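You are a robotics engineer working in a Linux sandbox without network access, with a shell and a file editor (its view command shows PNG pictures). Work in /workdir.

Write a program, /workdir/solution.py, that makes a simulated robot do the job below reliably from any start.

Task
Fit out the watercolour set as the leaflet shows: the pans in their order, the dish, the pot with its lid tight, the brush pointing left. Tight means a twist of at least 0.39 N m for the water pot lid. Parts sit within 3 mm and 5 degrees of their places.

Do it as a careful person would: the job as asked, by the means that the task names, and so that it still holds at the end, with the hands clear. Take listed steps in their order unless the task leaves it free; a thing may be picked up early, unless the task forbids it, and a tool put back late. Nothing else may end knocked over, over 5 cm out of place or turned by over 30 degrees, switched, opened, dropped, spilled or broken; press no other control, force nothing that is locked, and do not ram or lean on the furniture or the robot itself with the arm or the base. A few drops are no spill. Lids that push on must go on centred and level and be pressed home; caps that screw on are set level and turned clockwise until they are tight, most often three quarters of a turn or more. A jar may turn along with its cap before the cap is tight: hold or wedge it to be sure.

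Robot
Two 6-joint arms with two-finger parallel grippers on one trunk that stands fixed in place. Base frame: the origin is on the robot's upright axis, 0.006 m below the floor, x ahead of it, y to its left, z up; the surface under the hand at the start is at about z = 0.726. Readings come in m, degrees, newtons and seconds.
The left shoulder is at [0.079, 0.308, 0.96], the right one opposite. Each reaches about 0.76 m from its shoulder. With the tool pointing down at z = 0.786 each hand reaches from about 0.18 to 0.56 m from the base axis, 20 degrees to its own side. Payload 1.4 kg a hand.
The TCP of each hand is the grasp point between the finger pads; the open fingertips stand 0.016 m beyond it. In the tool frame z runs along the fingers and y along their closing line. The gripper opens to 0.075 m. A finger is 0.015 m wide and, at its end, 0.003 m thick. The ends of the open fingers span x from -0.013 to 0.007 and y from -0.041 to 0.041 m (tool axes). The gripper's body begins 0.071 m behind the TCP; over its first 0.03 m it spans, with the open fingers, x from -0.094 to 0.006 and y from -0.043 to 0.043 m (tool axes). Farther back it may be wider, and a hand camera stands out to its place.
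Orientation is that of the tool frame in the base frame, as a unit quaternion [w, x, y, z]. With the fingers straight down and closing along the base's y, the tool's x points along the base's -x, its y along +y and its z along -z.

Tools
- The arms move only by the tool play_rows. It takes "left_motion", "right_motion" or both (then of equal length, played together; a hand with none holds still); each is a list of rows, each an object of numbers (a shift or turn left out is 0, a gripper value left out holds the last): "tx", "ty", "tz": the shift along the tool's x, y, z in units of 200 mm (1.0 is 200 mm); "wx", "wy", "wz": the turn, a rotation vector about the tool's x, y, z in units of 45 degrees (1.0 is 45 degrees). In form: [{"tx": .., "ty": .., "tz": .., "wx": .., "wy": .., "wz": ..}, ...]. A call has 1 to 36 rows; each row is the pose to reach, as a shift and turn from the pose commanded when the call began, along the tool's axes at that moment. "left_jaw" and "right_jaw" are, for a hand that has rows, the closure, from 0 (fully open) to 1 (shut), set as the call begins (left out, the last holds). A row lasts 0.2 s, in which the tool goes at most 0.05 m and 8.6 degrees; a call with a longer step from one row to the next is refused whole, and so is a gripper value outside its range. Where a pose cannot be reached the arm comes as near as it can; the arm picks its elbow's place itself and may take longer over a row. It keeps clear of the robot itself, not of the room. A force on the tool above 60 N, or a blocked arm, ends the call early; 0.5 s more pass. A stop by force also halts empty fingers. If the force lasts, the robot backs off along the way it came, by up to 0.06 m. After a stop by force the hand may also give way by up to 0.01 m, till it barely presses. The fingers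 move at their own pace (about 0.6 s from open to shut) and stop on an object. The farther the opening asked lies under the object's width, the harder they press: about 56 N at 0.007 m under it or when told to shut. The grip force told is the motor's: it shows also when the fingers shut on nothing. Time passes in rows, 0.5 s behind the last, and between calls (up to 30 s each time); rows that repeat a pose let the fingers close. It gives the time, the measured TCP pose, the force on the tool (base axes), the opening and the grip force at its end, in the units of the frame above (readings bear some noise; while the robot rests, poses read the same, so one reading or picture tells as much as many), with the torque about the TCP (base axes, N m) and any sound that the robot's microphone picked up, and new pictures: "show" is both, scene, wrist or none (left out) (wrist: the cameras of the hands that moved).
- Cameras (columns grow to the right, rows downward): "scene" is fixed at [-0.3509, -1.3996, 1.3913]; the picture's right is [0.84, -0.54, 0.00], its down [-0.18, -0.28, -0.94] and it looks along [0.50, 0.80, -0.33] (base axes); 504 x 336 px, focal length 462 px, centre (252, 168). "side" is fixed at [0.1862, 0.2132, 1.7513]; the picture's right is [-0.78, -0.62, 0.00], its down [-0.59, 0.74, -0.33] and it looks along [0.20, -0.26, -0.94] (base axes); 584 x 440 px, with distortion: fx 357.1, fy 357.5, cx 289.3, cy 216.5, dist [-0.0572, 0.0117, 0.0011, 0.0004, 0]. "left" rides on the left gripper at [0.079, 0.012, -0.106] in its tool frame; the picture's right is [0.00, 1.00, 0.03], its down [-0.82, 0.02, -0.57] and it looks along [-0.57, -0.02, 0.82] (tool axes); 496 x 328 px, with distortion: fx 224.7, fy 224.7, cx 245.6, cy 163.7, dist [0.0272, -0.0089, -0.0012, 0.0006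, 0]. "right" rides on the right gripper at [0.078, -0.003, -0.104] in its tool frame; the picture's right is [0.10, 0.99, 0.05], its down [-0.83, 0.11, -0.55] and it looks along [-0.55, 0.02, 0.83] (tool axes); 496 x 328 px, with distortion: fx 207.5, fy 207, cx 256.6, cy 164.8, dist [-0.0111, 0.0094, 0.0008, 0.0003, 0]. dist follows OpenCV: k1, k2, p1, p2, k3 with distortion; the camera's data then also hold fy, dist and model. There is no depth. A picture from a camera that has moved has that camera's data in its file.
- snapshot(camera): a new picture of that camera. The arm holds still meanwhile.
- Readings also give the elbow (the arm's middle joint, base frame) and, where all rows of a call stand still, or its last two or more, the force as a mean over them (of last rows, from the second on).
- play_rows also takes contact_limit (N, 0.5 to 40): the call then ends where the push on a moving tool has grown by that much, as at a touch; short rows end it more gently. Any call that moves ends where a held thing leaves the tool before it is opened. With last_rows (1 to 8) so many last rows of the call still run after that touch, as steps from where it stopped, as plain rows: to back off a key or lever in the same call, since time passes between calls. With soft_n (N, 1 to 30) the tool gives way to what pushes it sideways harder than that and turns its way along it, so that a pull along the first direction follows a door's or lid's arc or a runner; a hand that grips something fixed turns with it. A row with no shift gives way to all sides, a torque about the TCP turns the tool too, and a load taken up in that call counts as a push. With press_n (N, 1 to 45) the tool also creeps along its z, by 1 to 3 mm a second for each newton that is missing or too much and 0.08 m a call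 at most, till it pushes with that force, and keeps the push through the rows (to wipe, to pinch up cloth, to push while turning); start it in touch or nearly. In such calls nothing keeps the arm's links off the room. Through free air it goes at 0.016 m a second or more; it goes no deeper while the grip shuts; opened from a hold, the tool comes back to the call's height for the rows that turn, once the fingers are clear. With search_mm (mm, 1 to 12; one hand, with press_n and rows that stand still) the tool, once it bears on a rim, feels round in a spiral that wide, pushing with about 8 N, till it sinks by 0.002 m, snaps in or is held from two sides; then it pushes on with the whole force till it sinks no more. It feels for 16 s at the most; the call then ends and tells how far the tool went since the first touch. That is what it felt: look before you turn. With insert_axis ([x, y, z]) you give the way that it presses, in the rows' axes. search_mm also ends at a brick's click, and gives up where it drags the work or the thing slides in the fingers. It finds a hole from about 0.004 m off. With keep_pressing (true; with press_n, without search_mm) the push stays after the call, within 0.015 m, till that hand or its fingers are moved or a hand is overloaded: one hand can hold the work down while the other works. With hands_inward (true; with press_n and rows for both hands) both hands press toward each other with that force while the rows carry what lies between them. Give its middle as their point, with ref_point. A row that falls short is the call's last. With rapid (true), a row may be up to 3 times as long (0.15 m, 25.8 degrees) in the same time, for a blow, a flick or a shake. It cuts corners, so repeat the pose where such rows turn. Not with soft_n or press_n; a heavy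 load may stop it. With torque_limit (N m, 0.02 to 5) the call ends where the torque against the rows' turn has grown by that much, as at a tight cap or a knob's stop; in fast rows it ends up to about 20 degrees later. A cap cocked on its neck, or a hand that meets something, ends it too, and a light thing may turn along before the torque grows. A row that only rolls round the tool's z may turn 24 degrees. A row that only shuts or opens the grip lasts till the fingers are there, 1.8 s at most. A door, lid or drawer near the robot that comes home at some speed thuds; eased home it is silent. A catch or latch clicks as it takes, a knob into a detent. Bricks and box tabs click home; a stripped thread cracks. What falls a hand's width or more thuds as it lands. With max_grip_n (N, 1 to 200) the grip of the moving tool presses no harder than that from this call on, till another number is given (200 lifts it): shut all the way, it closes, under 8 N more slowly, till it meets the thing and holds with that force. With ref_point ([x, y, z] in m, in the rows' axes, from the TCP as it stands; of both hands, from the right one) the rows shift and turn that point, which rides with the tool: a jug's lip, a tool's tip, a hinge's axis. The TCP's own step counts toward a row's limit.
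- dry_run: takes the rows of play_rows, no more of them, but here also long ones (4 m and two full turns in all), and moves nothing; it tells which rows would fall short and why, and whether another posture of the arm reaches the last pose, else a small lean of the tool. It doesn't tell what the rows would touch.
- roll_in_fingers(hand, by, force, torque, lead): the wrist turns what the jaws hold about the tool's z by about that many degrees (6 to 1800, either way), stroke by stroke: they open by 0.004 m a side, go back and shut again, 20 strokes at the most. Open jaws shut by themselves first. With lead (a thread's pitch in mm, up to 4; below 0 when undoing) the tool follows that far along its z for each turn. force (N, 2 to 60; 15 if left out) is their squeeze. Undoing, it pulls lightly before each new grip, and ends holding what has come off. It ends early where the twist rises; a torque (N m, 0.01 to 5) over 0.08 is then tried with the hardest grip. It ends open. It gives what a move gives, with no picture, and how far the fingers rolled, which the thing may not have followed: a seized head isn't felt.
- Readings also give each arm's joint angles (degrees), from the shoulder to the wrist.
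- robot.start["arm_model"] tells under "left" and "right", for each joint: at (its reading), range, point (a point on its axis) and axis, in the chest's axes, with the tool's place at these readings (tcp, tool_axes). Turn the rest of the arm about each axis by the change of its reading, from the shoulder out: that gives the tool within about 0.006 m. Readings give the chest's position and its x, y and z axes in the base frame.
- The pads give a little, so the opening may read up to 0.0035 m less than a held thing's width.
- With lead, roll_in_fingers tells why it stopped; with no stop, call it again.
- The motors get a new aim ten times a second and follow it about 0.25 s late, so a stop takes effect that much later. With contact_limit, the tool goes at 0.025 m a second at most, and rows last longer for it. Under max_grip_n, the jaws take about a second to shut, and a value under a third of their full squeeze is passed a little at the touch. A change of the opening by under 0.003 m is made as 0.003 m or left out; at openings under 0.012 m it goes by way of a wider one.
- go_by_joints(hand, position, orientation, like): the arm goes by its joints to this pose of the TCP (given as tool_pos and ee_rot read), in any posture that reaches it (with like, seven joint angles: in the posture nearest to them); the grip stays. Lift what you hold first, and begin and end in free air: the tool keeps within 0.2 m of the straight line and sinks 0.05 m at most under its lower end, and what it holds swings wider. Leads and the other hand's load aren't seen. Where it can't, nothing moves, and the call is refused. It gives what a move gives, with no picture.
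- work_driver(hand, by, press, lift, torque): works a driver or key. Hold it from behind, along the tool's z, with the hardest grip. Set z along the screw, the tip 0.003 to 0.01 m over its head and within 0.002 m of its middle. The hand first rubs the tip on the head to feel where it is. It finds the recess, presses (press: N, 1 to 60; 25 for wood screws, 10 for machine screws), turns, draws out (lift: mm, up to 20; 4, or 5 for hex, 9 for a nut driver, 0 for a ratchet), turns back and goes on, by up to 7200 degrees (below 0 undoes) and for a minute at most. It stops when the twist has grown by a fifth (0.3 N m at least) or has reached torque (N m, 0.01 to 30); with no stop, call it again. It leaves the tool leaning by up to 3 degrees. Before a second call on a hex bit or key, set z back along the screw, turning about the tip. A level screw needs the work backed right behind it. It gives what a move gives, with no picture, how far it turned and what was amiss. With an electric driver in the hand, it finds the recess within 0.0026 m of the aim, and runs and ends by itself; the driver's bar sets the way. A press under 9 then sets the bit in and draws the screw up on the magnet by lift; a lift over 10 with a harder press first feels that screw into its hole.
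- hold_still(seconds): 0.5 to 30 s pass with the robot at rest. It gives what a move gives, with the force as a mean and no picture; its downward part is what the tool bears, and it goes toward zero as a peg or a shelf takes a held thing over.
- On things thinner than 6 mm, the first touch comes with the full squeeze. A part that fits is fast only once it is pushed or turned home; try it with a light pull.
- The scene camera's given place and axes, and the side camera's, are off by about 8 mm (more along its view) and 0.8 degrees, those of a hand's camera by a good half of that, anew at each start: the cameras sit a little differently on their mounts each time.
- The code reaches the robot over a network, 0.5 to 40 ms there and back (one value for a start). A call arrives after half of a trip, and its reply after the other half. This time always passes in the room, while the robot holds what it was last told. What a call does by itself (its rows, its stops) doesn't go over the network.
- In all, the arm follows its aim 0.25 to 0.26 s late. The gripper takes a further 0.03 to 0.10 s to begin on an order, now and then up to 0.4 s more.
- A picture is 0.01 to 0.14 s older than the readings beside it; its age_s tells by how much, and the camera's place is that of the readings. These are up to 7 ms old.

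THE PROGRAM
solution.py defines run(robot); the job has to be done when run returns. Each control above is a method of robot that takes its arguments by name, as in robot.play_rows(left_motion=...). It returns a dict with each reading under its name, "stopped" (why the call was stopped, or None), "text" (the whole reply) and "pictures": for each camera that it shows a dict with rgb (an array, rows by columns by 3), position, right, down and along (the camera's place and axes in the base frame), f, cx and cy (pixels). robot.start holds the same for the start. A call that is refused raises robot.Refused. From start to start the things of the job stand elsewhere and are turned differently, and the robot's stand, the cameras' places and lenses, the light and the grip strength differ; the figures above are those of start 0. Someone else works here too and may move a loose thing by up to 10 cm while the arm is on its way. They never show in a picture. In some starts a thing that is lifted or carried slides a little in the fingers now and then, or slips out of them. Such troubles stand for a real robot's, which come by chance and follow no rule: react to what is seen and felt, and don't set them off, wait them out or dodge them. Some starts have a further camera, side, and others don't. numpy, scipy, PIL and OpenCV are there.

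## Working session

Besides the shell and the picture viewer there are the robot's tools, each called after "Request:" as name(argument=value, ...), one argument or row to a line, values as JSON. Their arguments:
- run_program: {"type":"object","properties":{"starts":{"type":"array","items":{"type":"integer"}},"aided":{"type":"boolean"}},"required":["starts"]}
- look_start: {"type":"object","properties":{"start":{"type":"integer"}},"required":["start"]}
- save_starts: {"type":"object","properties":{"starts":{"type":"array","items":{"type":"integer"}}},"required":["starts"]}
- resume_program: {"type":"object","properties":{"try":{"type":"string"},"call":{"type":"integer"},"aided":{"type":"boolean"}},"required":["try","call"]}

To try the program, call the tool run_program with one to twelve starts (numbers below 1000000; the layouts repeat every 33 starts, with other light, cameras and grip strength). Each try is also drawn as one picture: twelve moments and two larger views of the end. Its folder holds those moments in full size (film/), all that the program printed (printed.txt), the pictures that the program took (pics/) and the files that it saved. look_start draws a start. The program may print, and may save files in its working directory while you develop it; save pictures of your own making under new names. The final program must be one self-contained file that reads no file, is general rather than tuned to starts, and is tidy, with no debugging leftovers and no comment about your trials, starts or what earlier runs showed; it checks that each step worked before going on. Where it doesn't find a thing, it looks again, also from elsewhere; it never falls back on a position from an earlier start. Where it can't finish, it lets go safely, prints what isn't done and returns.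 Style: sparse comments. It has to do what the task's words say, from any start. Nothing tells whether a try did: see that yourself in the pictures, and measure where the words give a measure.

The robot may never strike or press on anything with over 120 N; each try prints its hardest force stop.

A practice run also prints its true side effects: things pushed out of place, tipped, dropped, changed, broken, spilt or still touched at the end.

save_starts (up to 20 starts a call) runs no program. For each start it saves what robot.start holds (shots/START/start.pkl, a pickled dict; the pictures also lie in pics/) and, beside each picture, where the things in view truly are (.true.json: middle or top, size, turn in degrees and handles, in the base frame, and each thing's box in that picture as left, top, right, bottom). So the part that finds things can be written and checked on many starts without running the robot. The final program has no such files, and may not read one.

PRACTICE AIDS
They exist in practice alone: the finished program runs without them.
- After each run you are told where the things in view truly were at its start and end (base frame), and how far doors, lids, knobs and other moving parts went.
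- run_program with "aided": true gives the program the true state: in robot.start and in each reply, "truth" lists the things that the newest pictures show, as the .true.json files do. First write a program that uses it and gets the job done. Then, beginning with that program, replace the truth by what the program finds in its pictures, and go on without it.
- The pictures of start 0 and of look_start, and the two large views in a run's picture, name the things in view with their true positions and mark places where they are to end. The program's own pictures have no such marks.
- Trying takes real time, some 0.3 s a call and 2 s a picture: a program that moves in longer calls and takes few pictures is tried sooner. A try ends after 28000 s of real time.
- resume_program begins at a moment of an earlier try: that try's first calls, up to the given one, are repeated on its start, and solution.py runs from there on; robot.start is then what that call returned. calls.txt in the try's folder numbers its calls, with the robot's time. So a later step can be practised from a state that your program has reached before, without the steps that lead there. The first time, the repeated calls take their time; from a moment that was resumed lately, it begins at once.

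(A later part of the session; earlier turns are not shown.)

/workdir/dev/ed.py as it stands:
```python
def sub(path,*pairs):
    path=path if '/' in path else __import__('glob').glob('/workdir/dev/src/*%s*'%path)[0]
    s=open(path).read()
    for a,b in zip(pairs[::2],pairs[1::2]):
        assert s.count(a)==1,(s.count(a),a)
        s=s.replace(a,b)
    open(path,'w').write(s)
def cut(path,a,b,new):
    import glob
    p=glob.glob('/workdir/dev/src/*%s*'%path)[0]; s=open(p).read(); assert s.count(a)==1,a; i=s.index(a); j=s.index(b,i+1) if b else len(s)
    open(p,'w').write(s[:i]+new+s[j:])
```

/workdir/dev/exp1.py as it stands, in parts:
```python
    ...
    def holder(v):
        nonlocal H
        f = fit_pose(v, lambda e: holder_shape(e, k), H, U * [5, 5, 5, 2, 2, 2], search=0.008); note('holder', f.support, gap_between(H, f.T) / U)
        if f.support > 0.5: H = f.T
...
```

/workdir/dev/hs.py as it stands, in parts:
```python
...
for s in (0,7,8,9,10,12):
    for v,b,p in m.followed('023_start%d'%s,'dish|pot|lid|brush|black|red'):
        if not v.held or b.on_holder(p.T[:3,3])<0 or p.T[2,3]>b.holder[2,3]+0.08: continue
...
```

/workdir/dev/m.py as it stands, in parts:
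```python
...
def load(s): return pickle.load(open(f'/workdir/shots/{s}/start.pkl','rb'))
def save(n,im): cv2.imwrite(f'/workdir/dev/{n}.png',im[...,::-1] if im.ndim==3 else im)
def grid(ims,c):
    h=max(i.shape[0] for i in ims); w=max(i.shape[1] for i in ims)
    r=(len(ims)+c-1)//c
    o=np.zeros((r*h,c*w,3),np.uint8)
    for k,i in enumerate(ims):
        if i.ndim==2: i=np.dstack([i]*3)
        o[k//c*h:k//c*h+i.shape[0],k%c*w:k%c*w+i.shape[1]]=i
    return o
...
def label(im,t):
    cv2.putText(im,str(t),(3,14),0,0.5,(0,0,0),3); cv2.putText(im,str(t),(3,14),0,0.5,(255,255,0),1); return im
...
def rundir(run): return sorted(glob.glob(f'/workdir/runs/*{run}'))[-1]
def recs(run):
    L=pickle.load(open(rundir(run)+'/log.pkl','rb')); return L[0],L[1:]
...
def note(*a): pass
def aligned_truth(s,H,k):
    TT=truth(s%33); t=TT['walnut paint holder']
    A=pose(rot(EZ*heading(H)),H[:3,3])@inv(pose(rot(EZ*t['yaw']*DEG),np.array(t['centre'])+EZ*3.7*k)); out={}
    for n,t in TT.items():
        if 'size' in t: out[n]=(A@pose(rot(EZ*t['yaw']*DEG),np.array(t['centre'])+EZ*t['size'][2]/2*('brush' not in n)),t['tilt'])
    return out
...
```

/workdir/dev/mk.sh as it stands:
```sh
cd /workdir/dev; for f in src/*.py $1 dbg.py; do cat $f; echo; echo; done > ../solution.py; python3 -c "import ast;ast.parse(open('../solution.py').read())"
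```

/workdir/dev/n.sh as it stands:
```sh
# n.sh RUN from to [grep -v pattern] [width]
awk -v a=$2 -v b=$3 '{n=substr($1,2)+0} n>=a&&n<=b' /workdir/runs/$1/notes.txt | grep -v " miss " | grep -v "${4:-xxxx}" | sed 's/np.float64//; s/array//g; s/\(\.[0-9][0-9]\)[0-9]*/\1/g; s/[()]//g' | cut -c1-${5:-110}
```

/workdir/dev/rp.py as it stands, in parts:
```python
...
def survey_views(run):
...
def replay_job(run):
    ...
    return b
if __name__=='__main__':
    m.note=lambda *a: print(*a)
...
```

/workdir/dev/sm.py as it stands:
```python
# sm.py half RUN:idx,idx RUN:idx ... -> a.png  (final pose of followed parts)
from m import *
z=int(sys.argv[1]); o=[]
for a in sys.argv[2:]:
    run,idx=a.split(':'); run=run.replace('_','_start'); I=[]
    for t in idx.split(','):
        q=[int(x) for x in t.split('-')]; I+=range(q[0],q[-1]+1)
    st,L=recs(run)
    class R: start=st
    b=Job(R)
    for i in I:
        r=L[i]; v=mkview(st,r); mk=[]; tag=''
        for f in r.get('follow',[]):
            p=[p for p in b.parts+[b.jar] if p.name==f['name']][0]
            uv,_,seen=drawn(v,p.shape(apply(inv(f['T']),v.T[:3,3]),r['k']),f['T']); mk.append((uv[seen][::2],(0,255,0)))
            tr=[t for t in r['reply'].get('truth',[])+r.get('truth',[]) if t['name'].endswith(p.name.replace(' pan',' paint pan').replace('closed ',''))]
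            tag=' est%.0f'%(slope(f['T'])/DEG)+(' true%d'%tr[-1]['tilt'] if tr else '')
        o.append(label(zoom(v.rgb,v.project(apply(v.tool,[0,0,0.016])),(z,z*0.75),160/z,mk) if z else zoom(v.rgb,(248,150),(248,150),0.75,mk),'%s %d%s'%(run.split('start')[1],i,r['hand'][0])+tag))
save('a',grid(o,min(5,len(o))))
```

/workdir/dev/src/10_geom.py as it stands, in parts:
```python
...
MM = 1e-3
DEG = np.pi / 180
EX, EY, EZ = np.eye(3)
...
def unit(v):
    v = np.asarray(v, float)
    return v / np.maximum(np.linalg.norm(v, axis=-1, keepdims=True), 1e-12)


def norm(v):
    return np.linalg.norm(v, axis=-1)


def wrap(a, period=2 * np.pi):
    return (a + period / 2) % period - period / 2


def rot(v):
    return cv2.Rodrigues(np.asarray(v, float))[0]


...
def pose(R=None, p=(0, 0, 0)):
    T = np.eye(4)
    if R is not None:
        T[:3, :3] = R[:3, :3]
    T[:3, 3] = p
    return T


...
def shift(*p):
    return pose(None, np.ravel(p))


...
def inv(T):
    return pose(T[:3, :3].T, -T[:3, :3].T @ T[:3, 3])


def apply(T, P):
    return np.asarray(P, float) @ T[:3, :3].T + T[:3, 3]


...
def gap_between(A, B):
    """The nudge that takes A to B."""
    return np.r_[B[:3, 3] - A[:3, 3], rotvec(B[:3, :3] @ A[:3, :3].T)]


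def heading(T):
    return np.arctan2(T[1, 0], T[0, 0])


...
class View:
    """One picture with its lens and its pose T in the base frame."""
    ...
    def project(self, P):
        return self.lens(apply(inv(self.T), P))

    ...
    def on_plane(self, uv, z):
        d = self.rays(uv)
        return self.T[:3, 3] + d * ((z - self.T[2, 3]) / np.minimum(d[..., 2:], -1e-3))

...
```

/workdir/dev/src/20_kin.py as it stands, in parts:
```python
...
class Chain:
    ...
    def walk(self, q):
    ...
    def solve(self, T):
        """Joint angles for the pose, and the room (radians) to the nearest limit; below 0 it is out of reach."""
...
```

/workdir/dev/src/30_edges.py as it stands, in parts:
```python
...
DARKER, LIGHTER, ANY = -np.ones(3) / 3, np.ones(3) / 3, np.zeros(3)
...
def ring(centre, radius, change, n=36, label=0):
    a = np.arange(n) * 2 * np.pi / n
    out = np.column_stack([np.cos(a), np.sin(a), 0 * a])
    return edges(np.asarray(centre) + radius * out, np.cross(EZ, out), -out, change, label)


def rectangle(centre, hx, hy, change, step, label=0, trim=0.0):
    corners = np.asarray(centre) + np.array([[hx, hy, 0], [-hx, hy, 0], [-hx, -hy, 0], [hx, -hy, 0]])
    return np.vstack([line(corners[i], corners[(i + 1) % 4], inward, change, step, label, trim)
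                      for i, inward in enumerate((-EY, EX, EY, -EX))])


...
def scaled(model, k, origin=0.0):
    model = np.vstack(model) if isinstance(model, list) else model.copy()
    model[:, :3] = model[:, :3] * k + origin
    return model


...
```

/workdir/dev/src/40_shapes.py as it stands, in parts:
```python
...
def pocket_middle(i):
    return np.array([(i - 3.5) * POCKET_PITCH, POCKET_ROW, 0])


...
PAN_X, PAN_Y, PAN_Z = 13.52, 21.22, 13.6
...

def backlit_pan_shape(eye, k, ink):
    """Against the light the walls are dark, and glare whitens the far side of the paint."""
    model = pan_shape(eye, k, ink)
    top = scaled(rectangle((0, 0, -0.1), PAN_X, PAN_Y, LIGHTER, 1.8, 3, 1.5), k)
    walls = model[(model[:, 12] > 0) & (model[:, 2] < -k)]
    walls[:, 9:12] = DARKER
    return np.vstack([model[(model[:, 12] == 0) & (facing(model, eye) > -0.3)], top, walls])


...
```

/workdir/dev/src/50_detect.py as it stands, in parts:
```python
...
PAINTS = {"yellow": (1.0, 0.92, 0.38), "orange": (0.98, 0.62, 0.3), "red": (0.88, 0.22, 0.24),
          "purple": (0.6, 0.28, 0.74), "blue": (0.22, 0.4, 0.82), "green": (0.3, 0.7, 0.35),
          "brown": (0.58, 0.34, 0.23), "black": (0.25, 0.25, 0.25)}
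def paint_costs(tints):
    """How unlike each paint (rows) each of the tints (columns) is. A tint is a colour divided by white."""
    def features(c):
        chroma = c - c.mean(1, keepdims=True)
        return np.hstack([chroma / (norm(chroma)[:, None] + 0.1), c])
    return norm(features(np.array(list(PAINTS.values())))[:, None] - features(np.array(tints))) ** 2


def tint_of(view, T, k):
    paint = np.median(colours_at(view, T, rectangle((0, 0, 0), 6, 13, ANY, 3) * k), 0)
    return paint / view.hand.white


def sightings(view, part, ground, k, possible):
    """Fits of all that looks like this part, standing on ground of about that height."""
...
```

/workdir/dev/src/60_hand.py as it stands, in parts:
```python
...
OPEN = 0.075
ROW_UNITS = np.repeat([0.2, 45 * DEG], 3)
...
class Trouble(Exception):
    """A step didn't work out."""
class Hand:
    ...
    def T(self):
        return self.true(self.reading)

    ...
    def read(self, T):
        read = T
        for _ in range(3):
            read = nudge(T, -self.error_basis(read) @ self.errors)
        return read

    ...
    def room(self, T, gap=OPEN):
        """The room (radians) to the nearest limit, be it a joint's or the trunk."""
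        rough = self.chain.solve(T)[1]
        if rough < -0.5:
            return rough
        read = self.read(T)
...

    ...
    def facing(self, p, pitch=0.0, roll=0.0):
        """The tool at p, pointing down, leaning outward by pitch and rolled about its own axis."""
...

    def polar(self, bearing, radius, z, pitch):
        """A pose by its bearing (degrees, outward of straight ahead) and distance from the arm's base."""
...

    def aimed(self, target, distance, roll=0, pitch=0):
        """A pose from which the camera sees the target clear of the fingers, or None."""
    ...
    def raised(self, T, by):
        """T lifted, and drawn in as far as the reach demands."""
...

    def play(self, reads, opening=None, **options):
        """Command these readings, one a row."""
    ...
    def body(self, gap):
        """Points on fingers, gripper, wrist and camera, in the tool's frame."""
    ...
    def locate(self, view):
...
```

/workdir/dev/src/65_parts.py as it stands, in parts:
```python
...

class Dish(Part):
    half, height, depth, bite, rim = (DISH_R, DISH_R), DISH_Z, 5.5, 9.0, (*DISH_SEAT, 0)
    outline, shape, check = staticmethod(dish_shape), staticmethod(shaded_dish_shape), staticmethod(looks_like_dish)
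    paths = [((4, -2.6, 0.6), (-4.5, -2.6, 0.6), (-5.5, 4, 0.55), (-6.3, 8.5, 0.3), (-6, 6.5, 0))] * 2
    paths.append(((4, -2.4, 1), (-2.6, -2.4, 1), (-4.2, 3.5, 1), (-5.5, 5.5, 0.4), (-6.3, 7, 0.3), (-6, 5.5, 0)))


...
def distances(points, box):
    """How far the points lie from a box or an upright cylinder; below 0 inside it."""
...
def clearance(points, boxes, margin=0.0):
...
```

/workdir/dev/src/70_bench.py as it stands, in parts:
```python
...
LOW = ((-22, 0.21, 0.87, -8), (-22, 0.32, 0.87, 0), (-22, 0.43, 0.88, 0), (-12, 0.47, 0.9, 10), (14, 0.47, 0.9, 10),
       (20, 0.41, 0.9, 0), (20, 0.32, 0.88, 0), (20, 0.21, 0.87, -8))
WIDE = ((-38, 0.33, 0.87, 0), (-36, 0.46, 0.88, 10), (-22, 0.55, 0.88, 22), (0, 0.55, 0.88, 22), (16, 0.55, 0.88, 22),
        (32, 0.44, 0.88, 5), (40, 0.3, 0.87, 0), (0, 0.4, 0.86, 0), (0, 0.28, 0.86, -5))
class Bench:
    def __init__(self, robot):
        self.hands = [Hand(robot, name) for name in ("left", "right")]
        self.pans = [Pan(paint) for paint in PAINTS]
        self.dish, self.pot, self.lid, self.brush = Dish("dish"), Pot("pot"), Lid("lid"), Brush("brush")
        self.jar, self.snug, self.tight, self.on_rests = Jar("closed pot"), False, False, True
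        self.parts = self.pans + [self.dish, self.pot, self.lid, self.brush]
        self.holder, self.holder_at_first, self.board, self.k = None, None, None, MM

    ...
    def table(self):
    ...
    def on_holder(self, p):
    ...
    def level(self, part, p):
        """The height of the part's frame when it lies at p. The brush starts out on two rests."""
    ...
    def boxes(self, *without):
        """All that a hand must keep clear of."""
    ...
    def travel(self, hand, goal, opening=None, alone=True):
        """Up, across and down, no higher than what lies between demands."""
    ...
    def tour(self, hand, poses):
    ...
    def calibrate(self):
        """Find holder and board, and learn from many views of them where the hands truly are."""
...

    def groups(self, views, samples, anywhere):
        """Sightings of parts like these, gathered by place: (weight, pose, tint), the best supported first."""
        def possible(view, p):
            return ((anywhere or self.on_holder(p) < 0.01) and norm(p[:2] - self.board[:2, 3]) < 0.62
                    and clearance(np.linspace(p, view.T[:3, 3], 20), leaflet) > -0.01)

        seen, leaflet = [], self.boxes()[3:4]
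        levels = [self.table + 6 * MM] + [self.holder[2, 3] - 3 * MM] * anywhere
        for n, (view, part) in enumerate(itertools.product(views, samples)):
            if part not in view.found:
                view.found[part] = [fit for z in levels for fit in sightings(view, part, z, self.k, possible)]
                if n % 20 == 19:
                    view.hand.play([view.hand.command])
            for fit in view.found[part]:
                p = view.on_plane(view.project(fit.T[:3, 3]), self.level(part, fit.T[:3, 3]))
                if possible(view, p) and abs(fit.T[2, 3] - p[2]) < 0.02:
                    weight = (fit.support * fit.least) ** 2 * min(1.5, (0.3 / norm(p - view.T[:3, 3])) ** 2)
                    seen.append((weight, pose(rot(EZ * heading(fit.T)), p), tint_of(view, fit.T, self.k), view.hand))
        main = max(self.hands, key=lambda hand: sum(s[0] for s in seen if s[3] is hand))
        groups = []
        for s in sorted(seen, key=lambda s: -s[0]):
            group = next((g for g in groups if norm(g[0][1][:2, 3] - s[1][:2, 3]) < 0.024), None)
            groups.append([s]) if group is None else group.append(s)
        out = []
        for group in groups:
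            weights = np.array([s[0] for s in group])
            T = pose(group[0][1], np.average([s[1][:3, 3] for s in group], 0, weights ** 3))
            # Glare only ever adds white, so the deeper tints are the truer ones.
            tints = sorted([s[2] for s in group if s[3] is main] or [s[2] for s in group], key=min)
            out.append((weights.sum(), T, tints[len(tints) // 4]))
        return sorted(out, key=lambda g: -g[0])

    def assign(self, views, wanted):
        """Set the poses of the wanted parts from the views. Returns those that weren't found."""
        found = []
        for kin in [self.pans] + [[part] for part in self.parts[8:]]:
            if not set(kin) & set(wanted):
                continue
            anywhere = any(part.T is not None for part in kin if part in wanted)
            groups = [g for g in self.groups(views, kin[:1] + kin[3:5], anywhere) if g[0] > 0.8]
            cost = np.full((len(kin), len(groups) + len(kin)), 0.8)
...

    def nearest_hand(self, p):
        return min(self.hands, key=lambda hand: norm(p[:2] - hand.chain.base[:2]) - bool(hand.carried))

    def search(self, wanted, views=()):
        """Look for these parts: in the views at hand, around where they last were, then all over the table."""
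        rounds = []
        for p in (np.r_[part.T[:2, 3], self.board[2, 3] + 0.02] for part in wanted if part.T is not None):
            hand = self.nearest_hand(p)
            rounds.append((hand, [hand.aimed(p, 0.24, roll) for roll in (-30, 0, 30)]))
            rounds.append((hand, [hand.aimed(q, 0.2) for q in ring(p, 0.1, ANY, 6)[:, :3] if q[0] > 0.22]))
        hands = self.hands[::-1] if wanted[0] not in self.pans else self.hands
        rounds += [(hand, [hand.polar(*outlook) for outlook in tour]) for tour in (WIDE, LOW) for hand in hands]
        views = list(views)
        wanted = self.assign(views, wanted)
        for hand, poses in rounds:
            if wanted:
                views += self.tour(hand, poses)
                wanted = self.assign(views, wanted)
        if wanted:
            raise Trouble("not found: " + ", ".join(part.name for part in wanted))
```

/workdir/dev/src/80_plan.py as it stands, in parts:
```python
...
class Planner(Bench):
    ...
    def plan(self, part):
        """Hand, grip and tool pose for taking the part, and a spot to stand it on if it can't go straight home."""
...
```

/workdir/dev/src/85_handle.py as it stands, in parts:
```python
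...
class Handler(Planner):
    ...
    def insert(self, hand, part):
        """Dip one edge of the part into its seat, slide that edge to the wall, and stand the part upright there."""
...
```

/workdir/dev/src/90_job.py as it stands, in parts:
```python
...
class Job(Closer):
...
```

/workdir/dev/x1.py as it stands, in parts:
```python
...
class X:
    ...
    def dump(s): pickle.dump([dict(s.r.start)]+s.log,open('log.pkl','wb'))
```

View /workdir/dev/a.png

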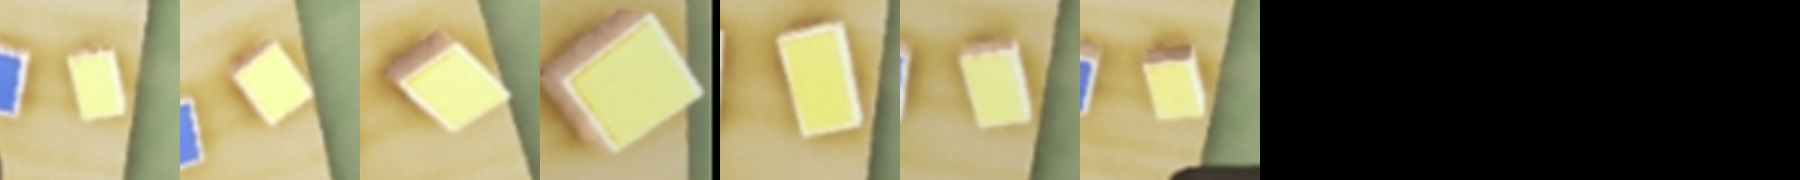

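```bash
cd /workdir/dev && mkdir -p /tmp/sv && cat > sv.py <<'E'
# cached surveys
from rp import *
RUNS=['026_start%d'%s for s in (15,2,3,5,6,10,11,14,16,17,18,19)]+['023_start%d'%s for s in (0,7,8,9,12,13)]+['024_start1']
def survey(run):
    f='/tmp/sv/%s.pkl'%run; b=replay_job(run)
    if not os.path.exists(f):
        V=b.calibrate(); pickle.dump((len(V),b.holder,b.board,b.k,[(h.errors,h.mount,h.white) for h in b.hands]),open(f,'wb'))
    n,b.holder,b.board,b.k,H=pickle.load(open(f,'rb')); b.holder_at_first=b.holder
    for h,x in zip(b.hands,H): h.errors,h.mount,h.white=x
    V=[]
    for h,p,rd,g in survey_views(run)[1][:n]:
        v=View(p); v.hand,v.reading,v.gap=b.hands[h=='right'],rd,g; v.eye,v.grazing,v.found=None,[],{}; V.append(v.hand.locate(v))
    return b,V
if __name__=='__main__':
    for r in RUNS[int(sys.argv[1])::2]: survey(r)
E
cat > /tmp/t3.py <<'E'
import sys; sys.path.insert(0,'/workdir/dev')
from sv import *
class Pale(Pan):
    def outline(self,eye,k):
        return scaled(rectangle((0, 0, -0.1), PAN_X, PAN_Y, LIGHTER, 1.8, 0, 1.5), k)
out=[]
for run in RUNS[int(sys.argv[1])::2]:
    b,V=survey(run); k=b.k; S=b.pans[:1]+b.pans[3:5]+[Pale('yellow')]
    b.groups(V,S,False); TT={n:t[0] for n,t in aligned_truth(int(run.split('start')[1]),b.holder,k).items() if 'pan' in n}
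    for i,v in enumerate(V):
        for j,q in enumerate(S):
            for f in v.found[q]:
                p=v.on_plane(v.project(f.T[:3,3]),b.level(q,f.T[:3,3]))
                if abs(p[2]-f.T[2,3])>0.02: continue
                n=min(TT,key=lambda n:norm(TT[n][:2,3]-p[:2]))
                out.append(dict(run=run,i=i,j=j,name=n.split()[0],d=norm(TT[n][:2,3]-p[:2]),a=abs(wrap(heading(f.T)-heading(TT[n]),np.pi))/DEG,dz=f.T[2,3]-p[2],sup=f.support,least=f.least,dist=norm(p-v.T[:3,3]),white=v.white,patch=v.plan(f.T,np.arange(-22,22.1,.5)*k,np.arange(-30,30.1,.5)*k)[0].astype(np.uint8)))
pickle.dump(out,open('/tmp/sv/s%s.pkl'%sys.argv[1],'wb'))
E
(timeout 570 python3 /tmp/t3.py 0 & timeout 570 python3 /tmp/t3.py 1; wait); ls /tmp/sv | wc -l
```

```text
21
```

```bash
cd /workdir/dev && cat > /tmp/t4.py <<'E'
import sys; sys.path.insert(0,'/workdir/dev')
from m import *
S=sum([pickle.load(open('/tmp/sv/s%d.pkl'%i,'rb')) for i in (0,1)],[])
for s in S:
    s['ok']=s['d']<0.02 and s['a']<15
    P=s['patch'].astype(float); paint=np.median(P[34:87,32:57].reshape(-1,3),0)
    sides=[P[30:91,44-32:44-21].mean(0),P[30:91,44+22:44+33].mean(0),P[60-47:60-36,28:61].mean(1),P[60+37:60+48,28:61].mean(1)]
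    s['diff']=min(norm(x-paint).max() for x in sides)/s['white']
    s['wh']=sorted((x.min(1).max()-paint.min())/s['white'] for x in sides)
for js in ((0,1,2),(3,)):
    for ok in (True,False):
        X=[s for s in S if s['j'] in js and s['ok']==ok]
        print(js,ok,len(X),'diff',np.percentile([s['diff'] for s in X],[1,5,25,50,75,95]),'wh0',np.percentile([s['wh'][0] for s in X],[1,5,25,50,75,95]),'wh1',np.percentile([s['wh'][1] for s in X],[1,5,25,50,75,95]))
for n in PAINTS:
    print(n,[ (len({s['i'] for s in S if s['run']==r and s['name']==n and s['ok'] and s['j']<3}),len({s['i'] for s in S if s['run']==r and s['name']==n and s['ok']})) for r in sorted({s['run'] for s in S})] if n in('yellow','orange') else '', np.percentile([s['wh'][:2] for s in S if s['ok'] and s['name']==n],[5,25],axis=0).ravel())
F=[s for s in S if not s['ok']]
save('a',grid([label(s['patch'].copy(),'%d %d'%(s['j'],s['wh'][1]*100)) for s in F[::max(1,len(F)//60)]][:80],20))
E
python3 /tmp/t4.py | cut -c1-260
```

```text
(0, 1, 2) True 2991 diff [0.132 0.202 0.362 0.497 0.623 0.875] wh0 [-0.002  0.086  0.238  0.345  0.419  0.5  ] wh1 [0.093 0.164 0.305 0.397 0.466 0.541]
(0, 1, 2) False 151 diff [0.021 0.052 0.128 0.176 0.297 0.465] wh0 [-0.143 -0.032  0.012  0.041  0.105  0.251] wh1 [-0.031  0.006  0.069  0.146  0.233  0.418]
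(3,) True 456 diff [0.117 0.16  0.262 0.358 0.476 0.667] wh0 [-0.254 -0.16   0.025  0.161  0.301  0.456] wh1 [-0.137 -0.092  0.063  0.224  0.359  0.495]
(3,) False 31 diff [0.033 0.048 0.134 0.189 0.259 0.493] wh0 [-0.45  -0.304 -0.185 -0.145 -0.085 -0.044] wh1 [-0.273 -0.207 -0.135 -0.107 -0.059 -0.007]
yellow [(14, 14), (2, 4), (5, 10), (9, 10), (11, 11), (4, 5), (11, 12), (11, 14), (7, 9), (16, 17), (1, 9), (6, 10), (3, 5), (7, 12), (5, 7), (4, 5), (7, 7), (2, 2), (13, 14)] [-0.118 -0.036  0.082  0.134]
orange [(11, 11), (2, 5), (5, 5), (12, 12), (13, 13), (5, 5), (7, 7), (6, 8), (8, 13), (10, 14), (6, 8), (6, 7), (11, 11), (5, 5), (7, 13), (11, 11), (10, 10), (2, 2), (8, 9)] [-0.116 -0.014  0.151  0.199]
red  [0.071 0.152 0.255 0.331]
purple  [0.062 0.152 0.217 0.278]
blue  [0.089 0.156 0.291 0.362]
green  [0.079 0.176 0.229 0.297]
brown  [0.052 0.143 0.235 0.316]
black  [0.055 0.149 0.264 0.329]
```

View /workdir/dev/a.png

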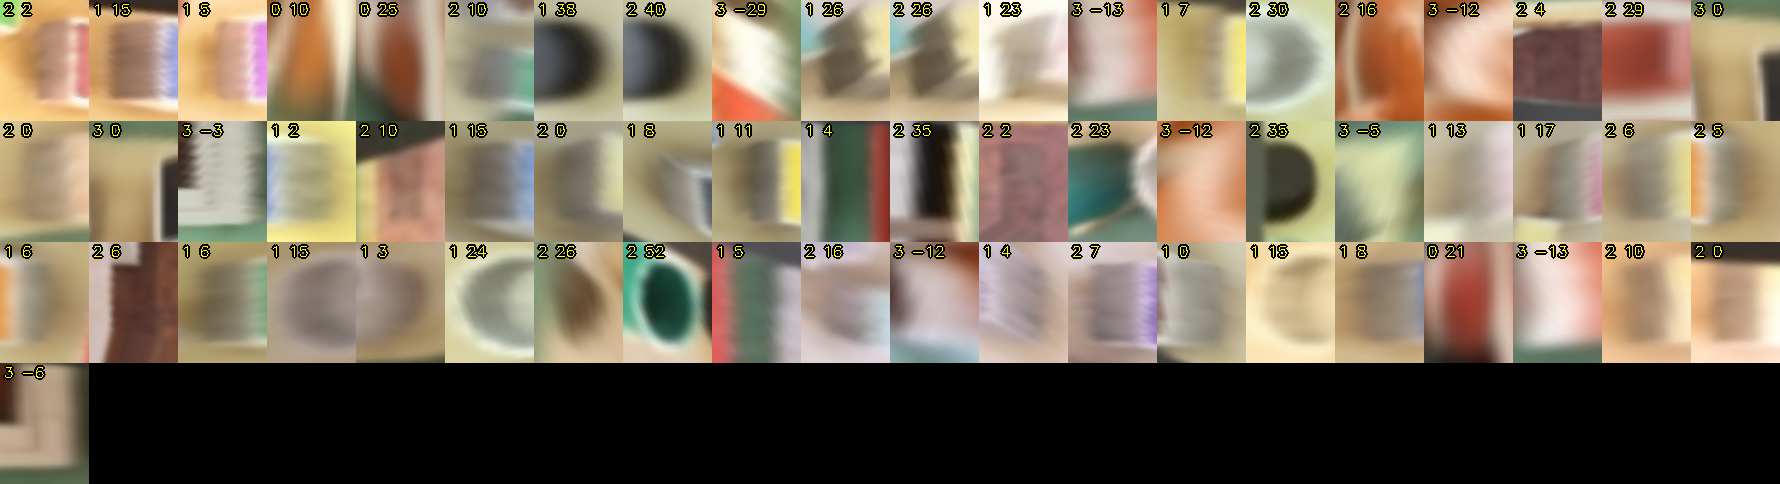

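```bash
cd /workdir/dev && python3 - <<'E'
from ed import *
sub('65_','''class Dish(Part):''','''class PalePan(Pan):
    """Glare can make the paint as light as the rim. Then only the outer outline shows."""

    def outline(self, eye, k):
        return pan_top_shape(k)


class Dish(Part):''')
sub('40_','''def backlit_pan_shape(''','''def pan_top_shape(k):
    return scaled(rectangle((0, 0, -0.1), PAN_X, PAN_Y, LIGHTER, 1.8, 0, 1.5), k)


def backlit_pan_shape(''','''    top = scaled(rectangle((0, 0, -0.1), PAN_X, PAN_Y, LIGHTER, 1.8, 3, 1.5), k)
''','','> -0.3)], top, walls]','> -0.3)], pan_top_shape(k), walls]')
cut('70_','    def groups(self','    def nearest_hand','''    def groups(self, views, samples, anywhere):
        """Sightings of parts like these, gathered by place: (weight, pose, tint), the best supported first."""
        def possible(view, p):
            return ((anywhere or self.on_holder(p) < 0.01) and norm(p[:2] - self.board[:2, 3]) < 0.62
                    and clearance(np.linspace(p, view.T[:3, 3], 20), leaflet) > -0.01)

        seen, leaflet = [], self.boxes()[3:4]
        levels = [self.table + 6 * MM] + [self.holder[2, 3] - 3 * MM] * anywhere
        for n, (view, part) in enumerate(itertools.product(views, samples)):
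            if part not in view.found:
                view.found[part] = [fit for z in levels for fit in sightings(view, part, z, self.k, possible)]
                if n % 20 == 19:
                    view.hand.play([view.hand.command])
            for fit in view.found[part]:
                p, behind = (view.on_plane(view.project(fit.T[:3, 3]), self.level(part, fit.T[:3, 3]) - z) for z in (0, 0.012))
                if possible(view, p) and abs(fit.T[2, 3] - p[2]) < 0.02:
                    weight = (fit.support * fit.least) ** 2 * min(1.5, (0.3 / norm(p - view.T[:3, 3])) ** 2)
                    seen.append((weight, pose(rot(EZ * heading(fit.T)), p), tint_of(view, fit.T, self.k), view.hand, behind))
        main = max(self.hands, key=lambda hand: sum(s[0] for s in seen if s[3] is hand))
        groups, out = [], []
        for s in sorted(seen, key=lambda s: -s[0]):
            group = next((g for g in groups if norm(g[0][1][:2, 3] - s[1][:2, 3]) < 0.024), None)
            groups.append([s]) if group is None else group.append(s)
        for group in sorted(groups, key=lambda g: -sum(s[0] for s in g)):
            # The shaded wall of a part can pass for another part in front of it.
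            group = [s for s in group if all(norm(s[4][:2] - T[:2, 3]) > 0.014 for _, T, _ in out)]
            if group:
                weights = np.array([s[0] for s in group])
                T = pose(group[0][1], np.average([s[1][:3, 3] for s in group], 0, weights ** 3))
                # Glare only ever adds white, so the deeper tints are the truer ones.
                tints = sorted([s[2] for s in group if s[3] is main] or [s[2] for s in group], key=min)
                out.append((weights.sum(), T, tints[len(tints) // 4]))
        return out

    def assign(self, views, wanted, anywhere, last=False):
        """Set the poses of the wanted parts from the views. Returns those that weren't plainly found.

        As a last resort a faint sighting will do, or a stray pan of any colour."""
        found = []
        for kin, samples in [(self.pans, self.pan_samples)] + [([part], [part]) for part in self.parts[8:]]:
            if not set(kin) & set(wanted):
                continue
            groups = [g for g in self.groups(views, samples, anywhere) if g[0] > 0.8]
            cost = np.full((len(kin), len(groups) + len(kin)), 0.8)
            for (i, part), (j, (weight, T, tint)) in itertools.product(enumerate(kin), enumerate(groups)):
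                unlike = (kin is self.pans) * paint_costs([tint])[i, 0]
                cost[i, j] = 0.6 / (1 + weight) + (0.6 * np.tanh(unlike / 0.6) if last else unlike)
                if part not in wanted and part.T is not None:
                    stayed = norm(part.T[:2, 3] - T[:2, 3]) < 0.018
                    cost[i, j] += -1 if stayed else 0.08 + (part.home is not None)
            for i, j in zip(*linear_sum_assignment(cost)):
                if j < len(groups) and kin[i] in wanted:
                    kin[i].T = groups[j][1]
                    found += [kin[i]] * bool(last or groups[j][0] > 0.8 * len(samples))
                    note('assign', kin[i].name, cost[i, j], (groups[j][0], groups[j][1][:3, 3] * 1000, groups[j][2]))
        return [part for part in wanted if part not in found]

''')
s=open('src/70_bench.py').read()
s=s[:s.index('    def search(self')]+'''    def search(self, wanted, views=()):
        """Look for these parts: in the views at hand, around where they last were, then all over the table."""
        views, rounds = list(views), []
        anywhere = not views
        missing = self.assign(views, wanted, anywhere)
        for p in (np.r_[part.T[:2, 3], self.board[2, 3] + 0.02] for part in missing if part.T is not None):
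            hand = self.nearest_hand(p)
            rounds.insert(0, (hand, [hand.aimed(p, 0.24, roll) for roll in (-30, 0, 30)]))
            rounds.append((hand, [hand.aimed(q, 0.2) for q in ring(p, 0.1, ANY, 6)[:, :3] if q[0] > 0.22]))
        hands = self.hands if set(missing) & set(self.pans) else self.hands[::-1]
        rounds += [(hand, [hand.polar(*outlook) for outlook in tour]) for tour in (WIDE, LOW) for hand in hands]
        for n, (hand, poses) in enumerate(rounds, 1):
            if missing:
                views += self.tour(hand, poses)
                missing = self.assign(views, wanted, anywhere, n == len(rounds))
        if missing:
            raise Trouble("not found: " + ", ".join(part.name for part in missing))
'''
s=s.replace('''        self.dish, self.pot,''','''        self.pan_samples = self.pans[:1] + self.pans[3:5] + [PalePan("yellow")]
        self.dish, self.pot,''',1)
open('src/70_bench.py','w').write(s)
E
cat > /tmp/t5.py <<'E'
import sys; sys.path.insert(0,'/workdir/dev')
from sv import *
out=[]
for run in RUNS[int(sys.argv[1])::2]:
    b,V=survey(run); k=b.k; miss=b.assign(V,b.pans,False); G=b.groups(V,b.pan_samples,False)
    TT=aligned_truth(int(run.split('start')[1]),b.holder,k); P=[TT[n+' paint pan'][0][:2,3] for n in PAINTS]
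    I=[int(np.argmin([norm(g[1][:2,3]-p) for g in G])) for p in P]
    print(run[4:],[p.name for p in miss],'err %.0f'%max(norm(p.T[:2,3]-q)*1000 for p,q in zip(b.pans,P)),'minw %.1f'%min(G[i][0] for i in I),'false',[round(float(g[0]),1) for i,g in enumerate(G) if i not in I][:3],flush=True)
    out.append((run,np.array([G[i][2] for i in I])))
pickle.dump(out,open('/tmp/sv/t%s.pkl'%sys.argv[1],'wb'))
E
(timeout 570 python3 /tmp/t5.py 0 & timeout 570 python3 /tmp/t5.py 1; wait)
```

```text
start2 ['yellow pan'] err 5 minw 2.2 false [0.5, 0.3, 0.2]
start15 [] err 5 minw 7.2 false []
start5 ['yellow pan'] err 3 minw 2.5 false [0.3, 0.2, 0.2]
start3 ['red pan'] err 9 minw 2.0 false [1.0, 0.2, 0.1]
start10 [] err 2 minw 8.8 false []
start6 [] err 2 minw 11.6 false [1.1, 0.3, 0.2]
start14 [] err 2 minw 6.9 false [0.3, 0.2, 0.2]
start11 [] err 2 minw 3.6 false [0.2, 0.2, 0.2]
start17 [] err 5 minw 3.4 false [0.9, 0.8, 0.4]
start16 [] err 2 minw 10.0 false [0.3, 0.3, 0.2]
start19 [] err 1 minw 6.8 false [0.4, 0.4, 0.2]
start18 [] err 2 minw 5.1 false [0.4, 0.1]
start7 [] err 4 minw 8.8 false [0.2, 0.5, 0.4]
start0 [] err 3 minw 7.9 false [1.3, 0.7, 0.7]
start9 [] err 3 minw 6.0 false [0.5, 0.4, 0.3]
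start8 [] err 2 minw 7.9 false [0.8, 0.6, 0.3]
start13 [] err 4 minw 6.3 false [0.4, 0.3, 0.2]
start12 ['yellow pan'] err 7 minw 2.7 false [1.4, 0.3, 0.2]
start1 [] err 4 minw 8.7 false [0.8, 0.6, 0.4]
```

```bash
cd /workdir/dev && cat > /tmp/t6.py <<'E'
import sys; sys.path.insert(0,'/workdir/dev')
from m import *
S=sum([pickle.load(open('/tmp/sv/t%d.pkl'%i,'rb')) for i in (0,1)],[]); P=np.array(list(PAINTS.values())); N=list(PAINTS)
def margin(t):
    C=paint_costs(t); o=[]
    for i in range(8):
        D=C.copy(); D[i,i]=9; a,b=linear_sum_assignment(D); o.append((D[a,b].sum()-np.trace(C),''.join(N[j][:2] for j in a[a!=b])))
    return '%.2f %s'%min(o)
print([margin(t) for r,t in S]); print([margin(t*P.mean(0)/t.mean(0)) for r,t in S])
E
python3 /tmp/t6.py; grep -h colours ../runs/026_start*/notes.txt | cut -c1-70; sh n.sh 026_start5 68 72 "holder\|yellow" 200
```

```text
['0.36 rebr', '0.36 rebr', '0.32 rebr', '0.39 orbr', '0.04 yeor', '0.35 rebr', '0.45 rebr', '0.43 rebr', '0.38 rebr', '0.25 yeor', '0.37 yeor', '0.28 rebr', '0.29 yeor', '0.42 rebr', '0.37 yeor', '0.44 orbr', '0.40 rebr', '0.17 yeor', '0.39 yeor']
['0.30 rebr', '0.33 orbr', '0.29 rebr', '0.37 orbr', '0.05 yeor', '0.31 rebr', '0.46 rebr', '0.41 rebr', '0.34 rebr', '0.22 yeor', '0.33 rebr', '0.31 rebr', '0.25 yeor', '0.36 rebr', '0.33 rebr', '0.41 rebr', '0.38 rebr', '0.20 yeor', '0.37 yeor']
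#342 colours [0.04 0.07 0.06 0.06 0. 0. 0.01 0.01]
#264 colours [0.08 0.09 0.05 0.01 0.03 0.04 0.01 0.04]
#264 colours [0.1 0.05 0.08 0.03 0.08 0.02 0.11 0.07]
#576 colours [0.2 0.08 0.1 0.13 0.09 0.09 0.15 0.35]
#953 colours [0.2 0.08 0.1 0.13 0.09 0.09 0.1 0.15]
#241 colours [0.1 0.09 0.03 0.01 0.02 0.02 0.02 0.02]
#272 colours [0.01 0.02 0.03 0.01 0.02 0.02 0.02 0.01]
#284 colours [0.02 0.01 0.01 0.02 0.01 0.01 0.03 0.03]
#244 colours [0.02 0.02 0.03 0. 0.01 0.02 0.02 0.01]
#293 colours [0.02 0.01 0.03 0.01 0.03 0.09 0.01 0.01]
#245 colours [0.01 0.02 0.02 0.03 0.01 0.01 0.01 0.01]
#307 colours [0.02 0.15 0.01 0.06 0.04 0.02 0.01 0.04]
#328 colours [0.01 0.15 0. 0.06 0.04 0.02 0.01 0.04]
#246 colours [0.05 0.01 0.01 0.08 0.1 0.08 0. 0.08]
#68 plan orange pan 23.2 14.9 9.87 0.03 left pitch 40 width 41.3 [269.11 -50.92 731.23]
#68 CALL 358 play_rows None left hand out of reach, approached as far as the arm can: row 27 row 27: the arm would meet the robot's body; short by 0.00 m and 0.0 degrees
#68 TROUBLE left hand: it fell short
#72 assign orange pan 0.18 11.57, [176.57, 362.14, 731.23], [0.77, 0.38, 0.16]
#72 plan orange pan 23.5 15.3 11.9 0.03 left pitch 40 width 41.3 [269.11 -50.92 731.23]
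#72 CALL 374 play_rows None left hand out of reach, approached as far as the arm can: row 14 row 14: the arm would meet the robot's body; short by 0.00 m and 0.0 degrees
#72 TROUBLE left hand: it fell short
```

```bash
cd /workdir/dev && cat > /tmp/t7.py <<'E'
import sys; sys.path.insert(0,'/workdir/dev')
from sv import *
S=sum([pickle.load(open('/tmp/sv/t%d.pkl'%i,'rb')) for i in (0,1)],[]); print(S[4][1][:2].ravel(),S[17][1][:2].ravel())
b,V=survey('026_start5'); st,L=recs('026_start5'); h=b.hands[0]; r=L[72]
h.reply=r['reply']; h.command=r['cmd']; p=b.pans[1]; p.rim=pocket_middle(1); p.T=pose(rot(EZ*-161*DEG),np.array([176.57,362.14,731.23])*MM)
hand,g,tool,spot=b.plan(p); print('room',h.room(tool,g.opening)/DEG,gap_between(tool,h.read(tool))/U)
rows=[]; h.play=lambda r,o=None: rows.extend(r)
above=h.raised(tool,0.056); b.travel(h,above,OPEN,alone=False)
for i,x in enumerate(rows[9:],10):
    B=h.body(OPEN); B=B[B[:,2]<-0.04]; P=apply(x,B)
    print(i,(x[:3,3]*1000).round(),'z',x[:3,2].round(2),[(round(distances(P,t).min()*1000),(B[distances(P,t).argmin()]*1000).round().tolist()) for t in h.trunk],(h.chain.solve(x)[0]/DEG).round())
E
python3 /tmp/t7.py | cut -c1-170;  python3 sm.py 0 026_5:70-72
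```

```text
[0.867 0.78  0.581 1.187 0.882 0.537] [1.086 0.904 0.359 1.101 0.839 0.593]
room 2.639501267444671 [ 2.103 -0.432 -7.028  1.882 -0.843  0.752]
10 [188. 364. 893.] z [-0.58 -0.19 -0.79] [(77, [-15.0, 57.0, -44.0]), (62, [102.0, -3.0, -112.0])] [-23.  22. 117.  78.  93.  -1.]
11 [187. 364. 893.] z [-0.59 -0.19 -0.78] [(77, [-15.0, 57.0, -44.0]), (63, [102.0, -3.0, -112.0])] [-23.  23. 117.  78.  93.  -1.]
12 [187. 364. 893.] z [-0.59 -0.19 -0.78] [(77, [-15.0, 57.0, -44.0]), (63, [102.0, -3.0, -112.0])] [-23.  23. 117.  78.  93.  -1.]
13 [187. 364. 878.] z [-0.59 -0.19 -0.78] [(65, [-15.0, 57.0, -44.0]), (63, [102.0, -3.0, -112.0])] [-23.  25. 118.  75.  93.  -1.]
14 [187. 364. 863.] z [-0.59 -0.19 -0.78] [(54, [7.0, 57.0, -44.0]), (63, [102.0, -3.0, -112.0])] [-23.  27. 119.  72.  93.  -1.]
15 [187. 364. 848.] z [-0.59 -0.19 -0.78] [(42, [7.0, 57.0, -44.0]), (63, [102.0, -3.0, -112.0])] [-23.  29. 120.  69.  93.  -1.]
16 [187. 364. 833.] z [-0.59 -0.19 -0.78] [(34, [7.0, 57.0, -44.0]), (63, [102.0, -3.0, -112.0])] [-23.  32. 121.  66.  93.  -1.]
17 [186. 364. 818.] z [-0.59 -0.19 -0.78] [(30, [7.0, 57.0, -44.0]), (63, [102.0, -3.0, -112.0])] [-23.  34. 121.  63.  93.  -1.]
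18 [186. 364. 803.] z [-0.59 -0.19 -0.78] [(30, [7.0, 57.0, -44.0]), (63, [102.0, -3.0, -112.0])] [-23.  37. 121.  60.  93.  -1.]
19 [186. 364. 788.] z [-0.59 -0.19 -0.78] [(30, [7.0, 57.0, -44.0]), (62, [102.0, -3.0, -112.0])] [-23.  40. 121.  57.  93.  -1.]
20 [186. 364. 788.] z [-0.59 -0.19 -0.78] [(30, [7.0, 57.0, -44.0]), (62, [102.0, -3.0, -112.0])] [-23.  40. 121.  57.  93.  -1.]
21 [186. 364. 788.] z [-0.59 -0.19 -0.78] [(30, [7.0, 57.0, -44.0]), (62, [102.0, -3.0, -112.0])] [-23.  40. 121.  57.  93.  -1.]
```

View /workdir/dev/a.png

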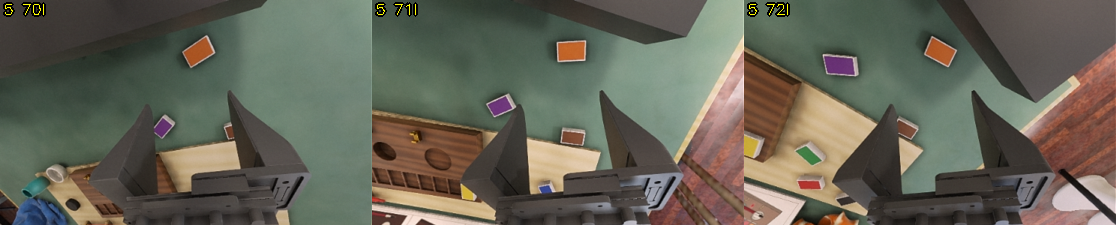

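```bash
cd /workdir/dev && grep DRY ../runs/025_start5/notes.txt | grep " 0.8 " | grep "DRY 0.075" | cut -d' ' -f4- | sed "s/robot's //" | cut -c1-70; cat > exp13.py <<'E'
import pickle
def run(robot):
    job = Job(robot); out = []; rng = np.random.default_rng(0)
    for n in range(260):
        hand = job.hands[n % 2]
        p = np.array([0.19, hand.side * rng.uniform(0.12, 0.48), rng.uniform(0.73, 0.95)])
        T = hand.facing(p, rng.uniform(-45, 5) * DEG, rng.normal(0, 35) * DEG)
        reads = [shift(x - 0.19, 0, 0) @ T for x in np.arange(0.30, 0.125, -0.005)]
        rows = [dict(zip(("tx", "ty", "tz", "wx", "wy", "wz"), np.round(gap_between(np.eye(4), inv(hand.command) @ r) / ROW_UNITS, 3).tolist())) for r in reads]
        try: txt = robot._r.dry_run(**{hand.name + '_motion': rows})['text']
        except robot.Refused as e: txt = str(e)
        m = re.search(r"row (\d+): ([^;]*)", txt)
        out.append((n % 2, reads, int(m[1]) - 1 if m else -1, m and m[2]))
    pickle.dump(out, open('dry.pkl', 'wb'))
E
sh mk.sh exp13.py
```

```text
0 -40 0.8 body x 172 clear -1.26 open -1.26 [ 6.5 -37.5 16. ]
0 -30 0.8 body x 172 clear 0.371 open 0.371 [ 6.5 -37.5 16. ]
0 -15 0.8 body x 168 clear 0.0804 open 0.0804 [ 6.5 -37.5 16. ]
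20 -40 0.8 body x 186 clear 0.0442 open 0.0442 [ 6.5 39.8 16. ]
20 -30 0.8 body x 182 clear -1.92 open -1.92 [ 6.5 39.8 16. ]
20 -15 0.8 body x 182 clear 1.1 open -1.21 [ 6.5 39.8 16. ]
45 -40 0.8 body x 196 clear -0.436 open -0.436 [ 6.5 39.8 16. ]
45 -30 0.8 body x 196 clear 0.72 open 0.72 [ 6.5 39.8 16. ]
45 -15 0.8 body x 196 clear 1.79 open 1.79 [ 6.5 57.03 -44. ]
90 -40 0.8 body x 224 clear 7 open 7 [-61.17 59.5 -64. ]
90 -30 0.8 body x 224 clear 7 open 7 [-61.17 59.5 -64. ]
90 -15 0.8 body x 224 clear 7 open 7 [-95. 59.5 -64. ]
```

Request:
run_program(
  starts=[5],
  aided=true,
)

```text
start 5: the program ran to its end; ended at 8 s after 260 calls; force stops 0; side effects: none; picture: runs/027_start5/film.png
truly, at the start (base frame, m): walnut paint holder middle [0.466, 0.124, 0.744], turned -82.0 degrees; yellow paint pan middle [0.552, 0.53, 0.726], turned -13.0 degrees; orange paint pan middle [0.188, 0.36, 0.726], turned -161.0 degrees; red paint pan middle [0.541, 0.347, 0.734], turned -142.0 degrees; purple paint pan middle [0.304, 0.268, 0.726], turned -140.0 degrees; blue paint pan middle [0.456, 0.394, 0.734], turned 125.0 degrees; green paint pan middle [0.474, 0.313, 0.734], turned -20.0 degrees; brown paint pan middle [0.321, 0.406, 0.726], turned -169.0 degrees; black paint pan middle [0.537, 0.427, 0.734], turned -120.0 degrees; mixing dish middle [0.407, -0.073, 0.736], turned 120.0 degrees; water pot middle [0.441, -0.16, 0.751], turned -3.0 degrees; red paint brush middle [0.621, -0.05, 0.742], turned 97.0 degrees; water pot lid middle [0.534, -0.103, 0.733], turned 109.0 degrees; watercolour work board middle [0.497, 0.156, 0.73], turned -83.0 degrees
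truly, at the end (base frame, m): walnut paint holder middle [0.466, 0.124, 0.744], turned -82.0 degrees; yellow paint pan middle [0.552, 0.53, 0.726], turned -13.0 degrees; orange paint pan middle [0.188, 0.36, 0.726], turned -161.0 degrees; red paint pan middle [0.541, 0.347, 0.734], turned -142.0 degrees; purple paint pan middle [0.304, 0.268, 0.726], turned -140.0 degrees; blue paint pan middle [0.456, 0.394, 0.734], turned 125.0 degrees; green paint pan middle [0.474, 0.313, 0.734], turned -20.0 degrees; brown paint pan middle [0.321, 0.406, 0.726], turned -169.0 degrees; black paint pan middle [0.537, 0.427, 0.734], turned -120.0 degrees; mixing dish middle [0.407, -0.073, 0.736], turned 120.0 degrees; water pot middle [0.441, -0.16, 0.751], turned -3.0 degrees; red paint brush middle [0.621, -0.05, 0.742], turned 97.0 degrees; water pot lid middle [0.534, -0.103, 0.733], turned 109.0 degrees; watercolour work board middle [0.497, 0.156, 0.73], turned -83.0 degrees
```

```bash
cd /workdir/dev && cat > /tmp/t8.py <<'E'
import sys; sys.path.insert(0,'/workdir/dev')
from m import *
import collections
st,_=recs('027_start5')
class R: start=st
b=Job(R); D=pickle.load(open(rundir('027_start5')+'/dry.pkl','rb')); print(collections.Counter(d[3] for d in D), b.hands[0].chain.base)
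def feat(h,x):
    P=apply(x,h.body(OPEN)); q=h.chain.solve(x)[0]; J=h.chain.walk(q)[1]; a=unit(J[2]-J[1]); t=np.clip((P-J[1])@a,0,0.26); d=norm(P-J[1]-np.outer(t,a))
    bar=(shift(0,0,h.chain.base[2]-0.10),np.array([0.158,0.47,0.04]),False)
    return np.r_[np.array([distances(P,bar).min(),distances(P,h.trunk[1]).min(),d.min(),t[d.argmin()]])*1000,q[2:4]/DEG,h.body(OPEN)[d.argmin()]*1000]
F=np.array([feat(b.hands[n],r[i]) for n,r,i,w in D if i>0 and 'body' in w])
G=np.array([feat(b.hands[n],r[j]) for n,r,i,w in D for j in range(0,i if i>=0 else len(r),2)])
print(len(F),'bar at hit',np.percentile(F[:,0],[0,10,25,50,75,90,100]).round()); 
X=F[F[:,0]>12]; print(len(X)); print(X[:14].round().astype(int)); print(np.percentile(X[:,2],[0,25,50,75,100]))
print('free: min',np.percentile(G[:,:3],[0,1,5],axis=0).round())
E
python3 /tmp/t8.py
```

```text
Counter({"the arm would meet the robot's body": 179, None: 40, 'joint 4 at its end (1 is at the shoulder)': 22, 'the arm would meet the other arm': 19}) [0.06  0.3   0.919]
179 bar at hit [-31. -10.  -1.   2.   4.  26.  73.]
32
[[  60   -8   28   92  134   74  102   -3 -112]
 [  50   -7   44    0  140   71    7   57  -44]
 [  59  -13   29  117  134   82   95   36 -112]
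 [  73   -8   48    0  135   77    7   46  -17]
 [  18  -31   33   52  140   64  102   11 -109]
 [  38  -14   46    0  149   35   95   36 -112]
 [  42  -13   37   10  140   50  102   11 -109]
 [  65  -11   44    0  136   75    7  -54  -35]
 [  16   -6   28   88  135   73  100    9 -112]
 [  20   -6   46    0  146   64    7  -60  -64]
 [  32  -17   26   86  136   73   97   23 -112]
 [  73   -8   23   97  135   76  100  -29 -108]
 [  14  -37   56    0  153   27   88   12 -121]
 [  23   -8   40   19  139   51  102   -3 -112]]
[22.857 29.154 37.622 45.987 64.742]
free: min [[-34. -29.  25.]
 [-17. -16.  39.]
 [  2.  -2.  55.]]
```

```bash
cd /workdir/dev && sed -n '373,377p' ../runs/026_start5/calls.txt | cut -c1-300; cat >> /tmp/t8.py <<'E'
def pts(n,x): P=apply(x,b.hands[n].body(OPEN)); P[:,1]*=b.hands[n].side; return P
H=np.array([pts(n,r[i]) for n,r,i,w in D if i>0 and 'body' in w]); keep=F[:,2]>66
best=[]
for x,z0,z1,y in itertools.product((.15,.155,.16,.165),(.76,.77,.78,.79,.8,.81),(.85,.86,.87),(.4,.43,.45,.47,.5)):
    d=distances(H[keep],(shift(0,0,(z0+z1)/2),np.array([x,y,(z1-z0)/2]),False)).min(1)*1000; best.append((round(np.abs(d-np.median(d)).mean(),2),x,z0,z1,y,np.percentile(d,[0,10,50,90,100]).round().tolist()))
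print(*sorted(best)[:4],sep='\n')
E
python3 /tmp/t8.py | tail -4
```

```text
373 531.8 s snapshot
374 539.5 s play_rows
375 540.2 s go_by_joints
376 542.2 s play_rows
377 543.3 s play_rows
(np.float64(1.83), 0.16, 0.79, 0.86, 0.43, [-10.0, -3.0, -0.0, 2.0, 10.0])
(np.float64(1.87), 0.155, 0.8, 0.85, 0.43, [-5.0, 3.0, 6.0, 8.0, 18.0])
(np.float64(1.88), 0.16, 0.8, 0.85, 0.43, [-6.0, -2.0, 2.0, 4.0, 13.0])
(np.float64(1.9), 0.165, 0.79, 0.86, 0.43, [-15.0, -7.0, -4.0, -1.0, 8.0])
```

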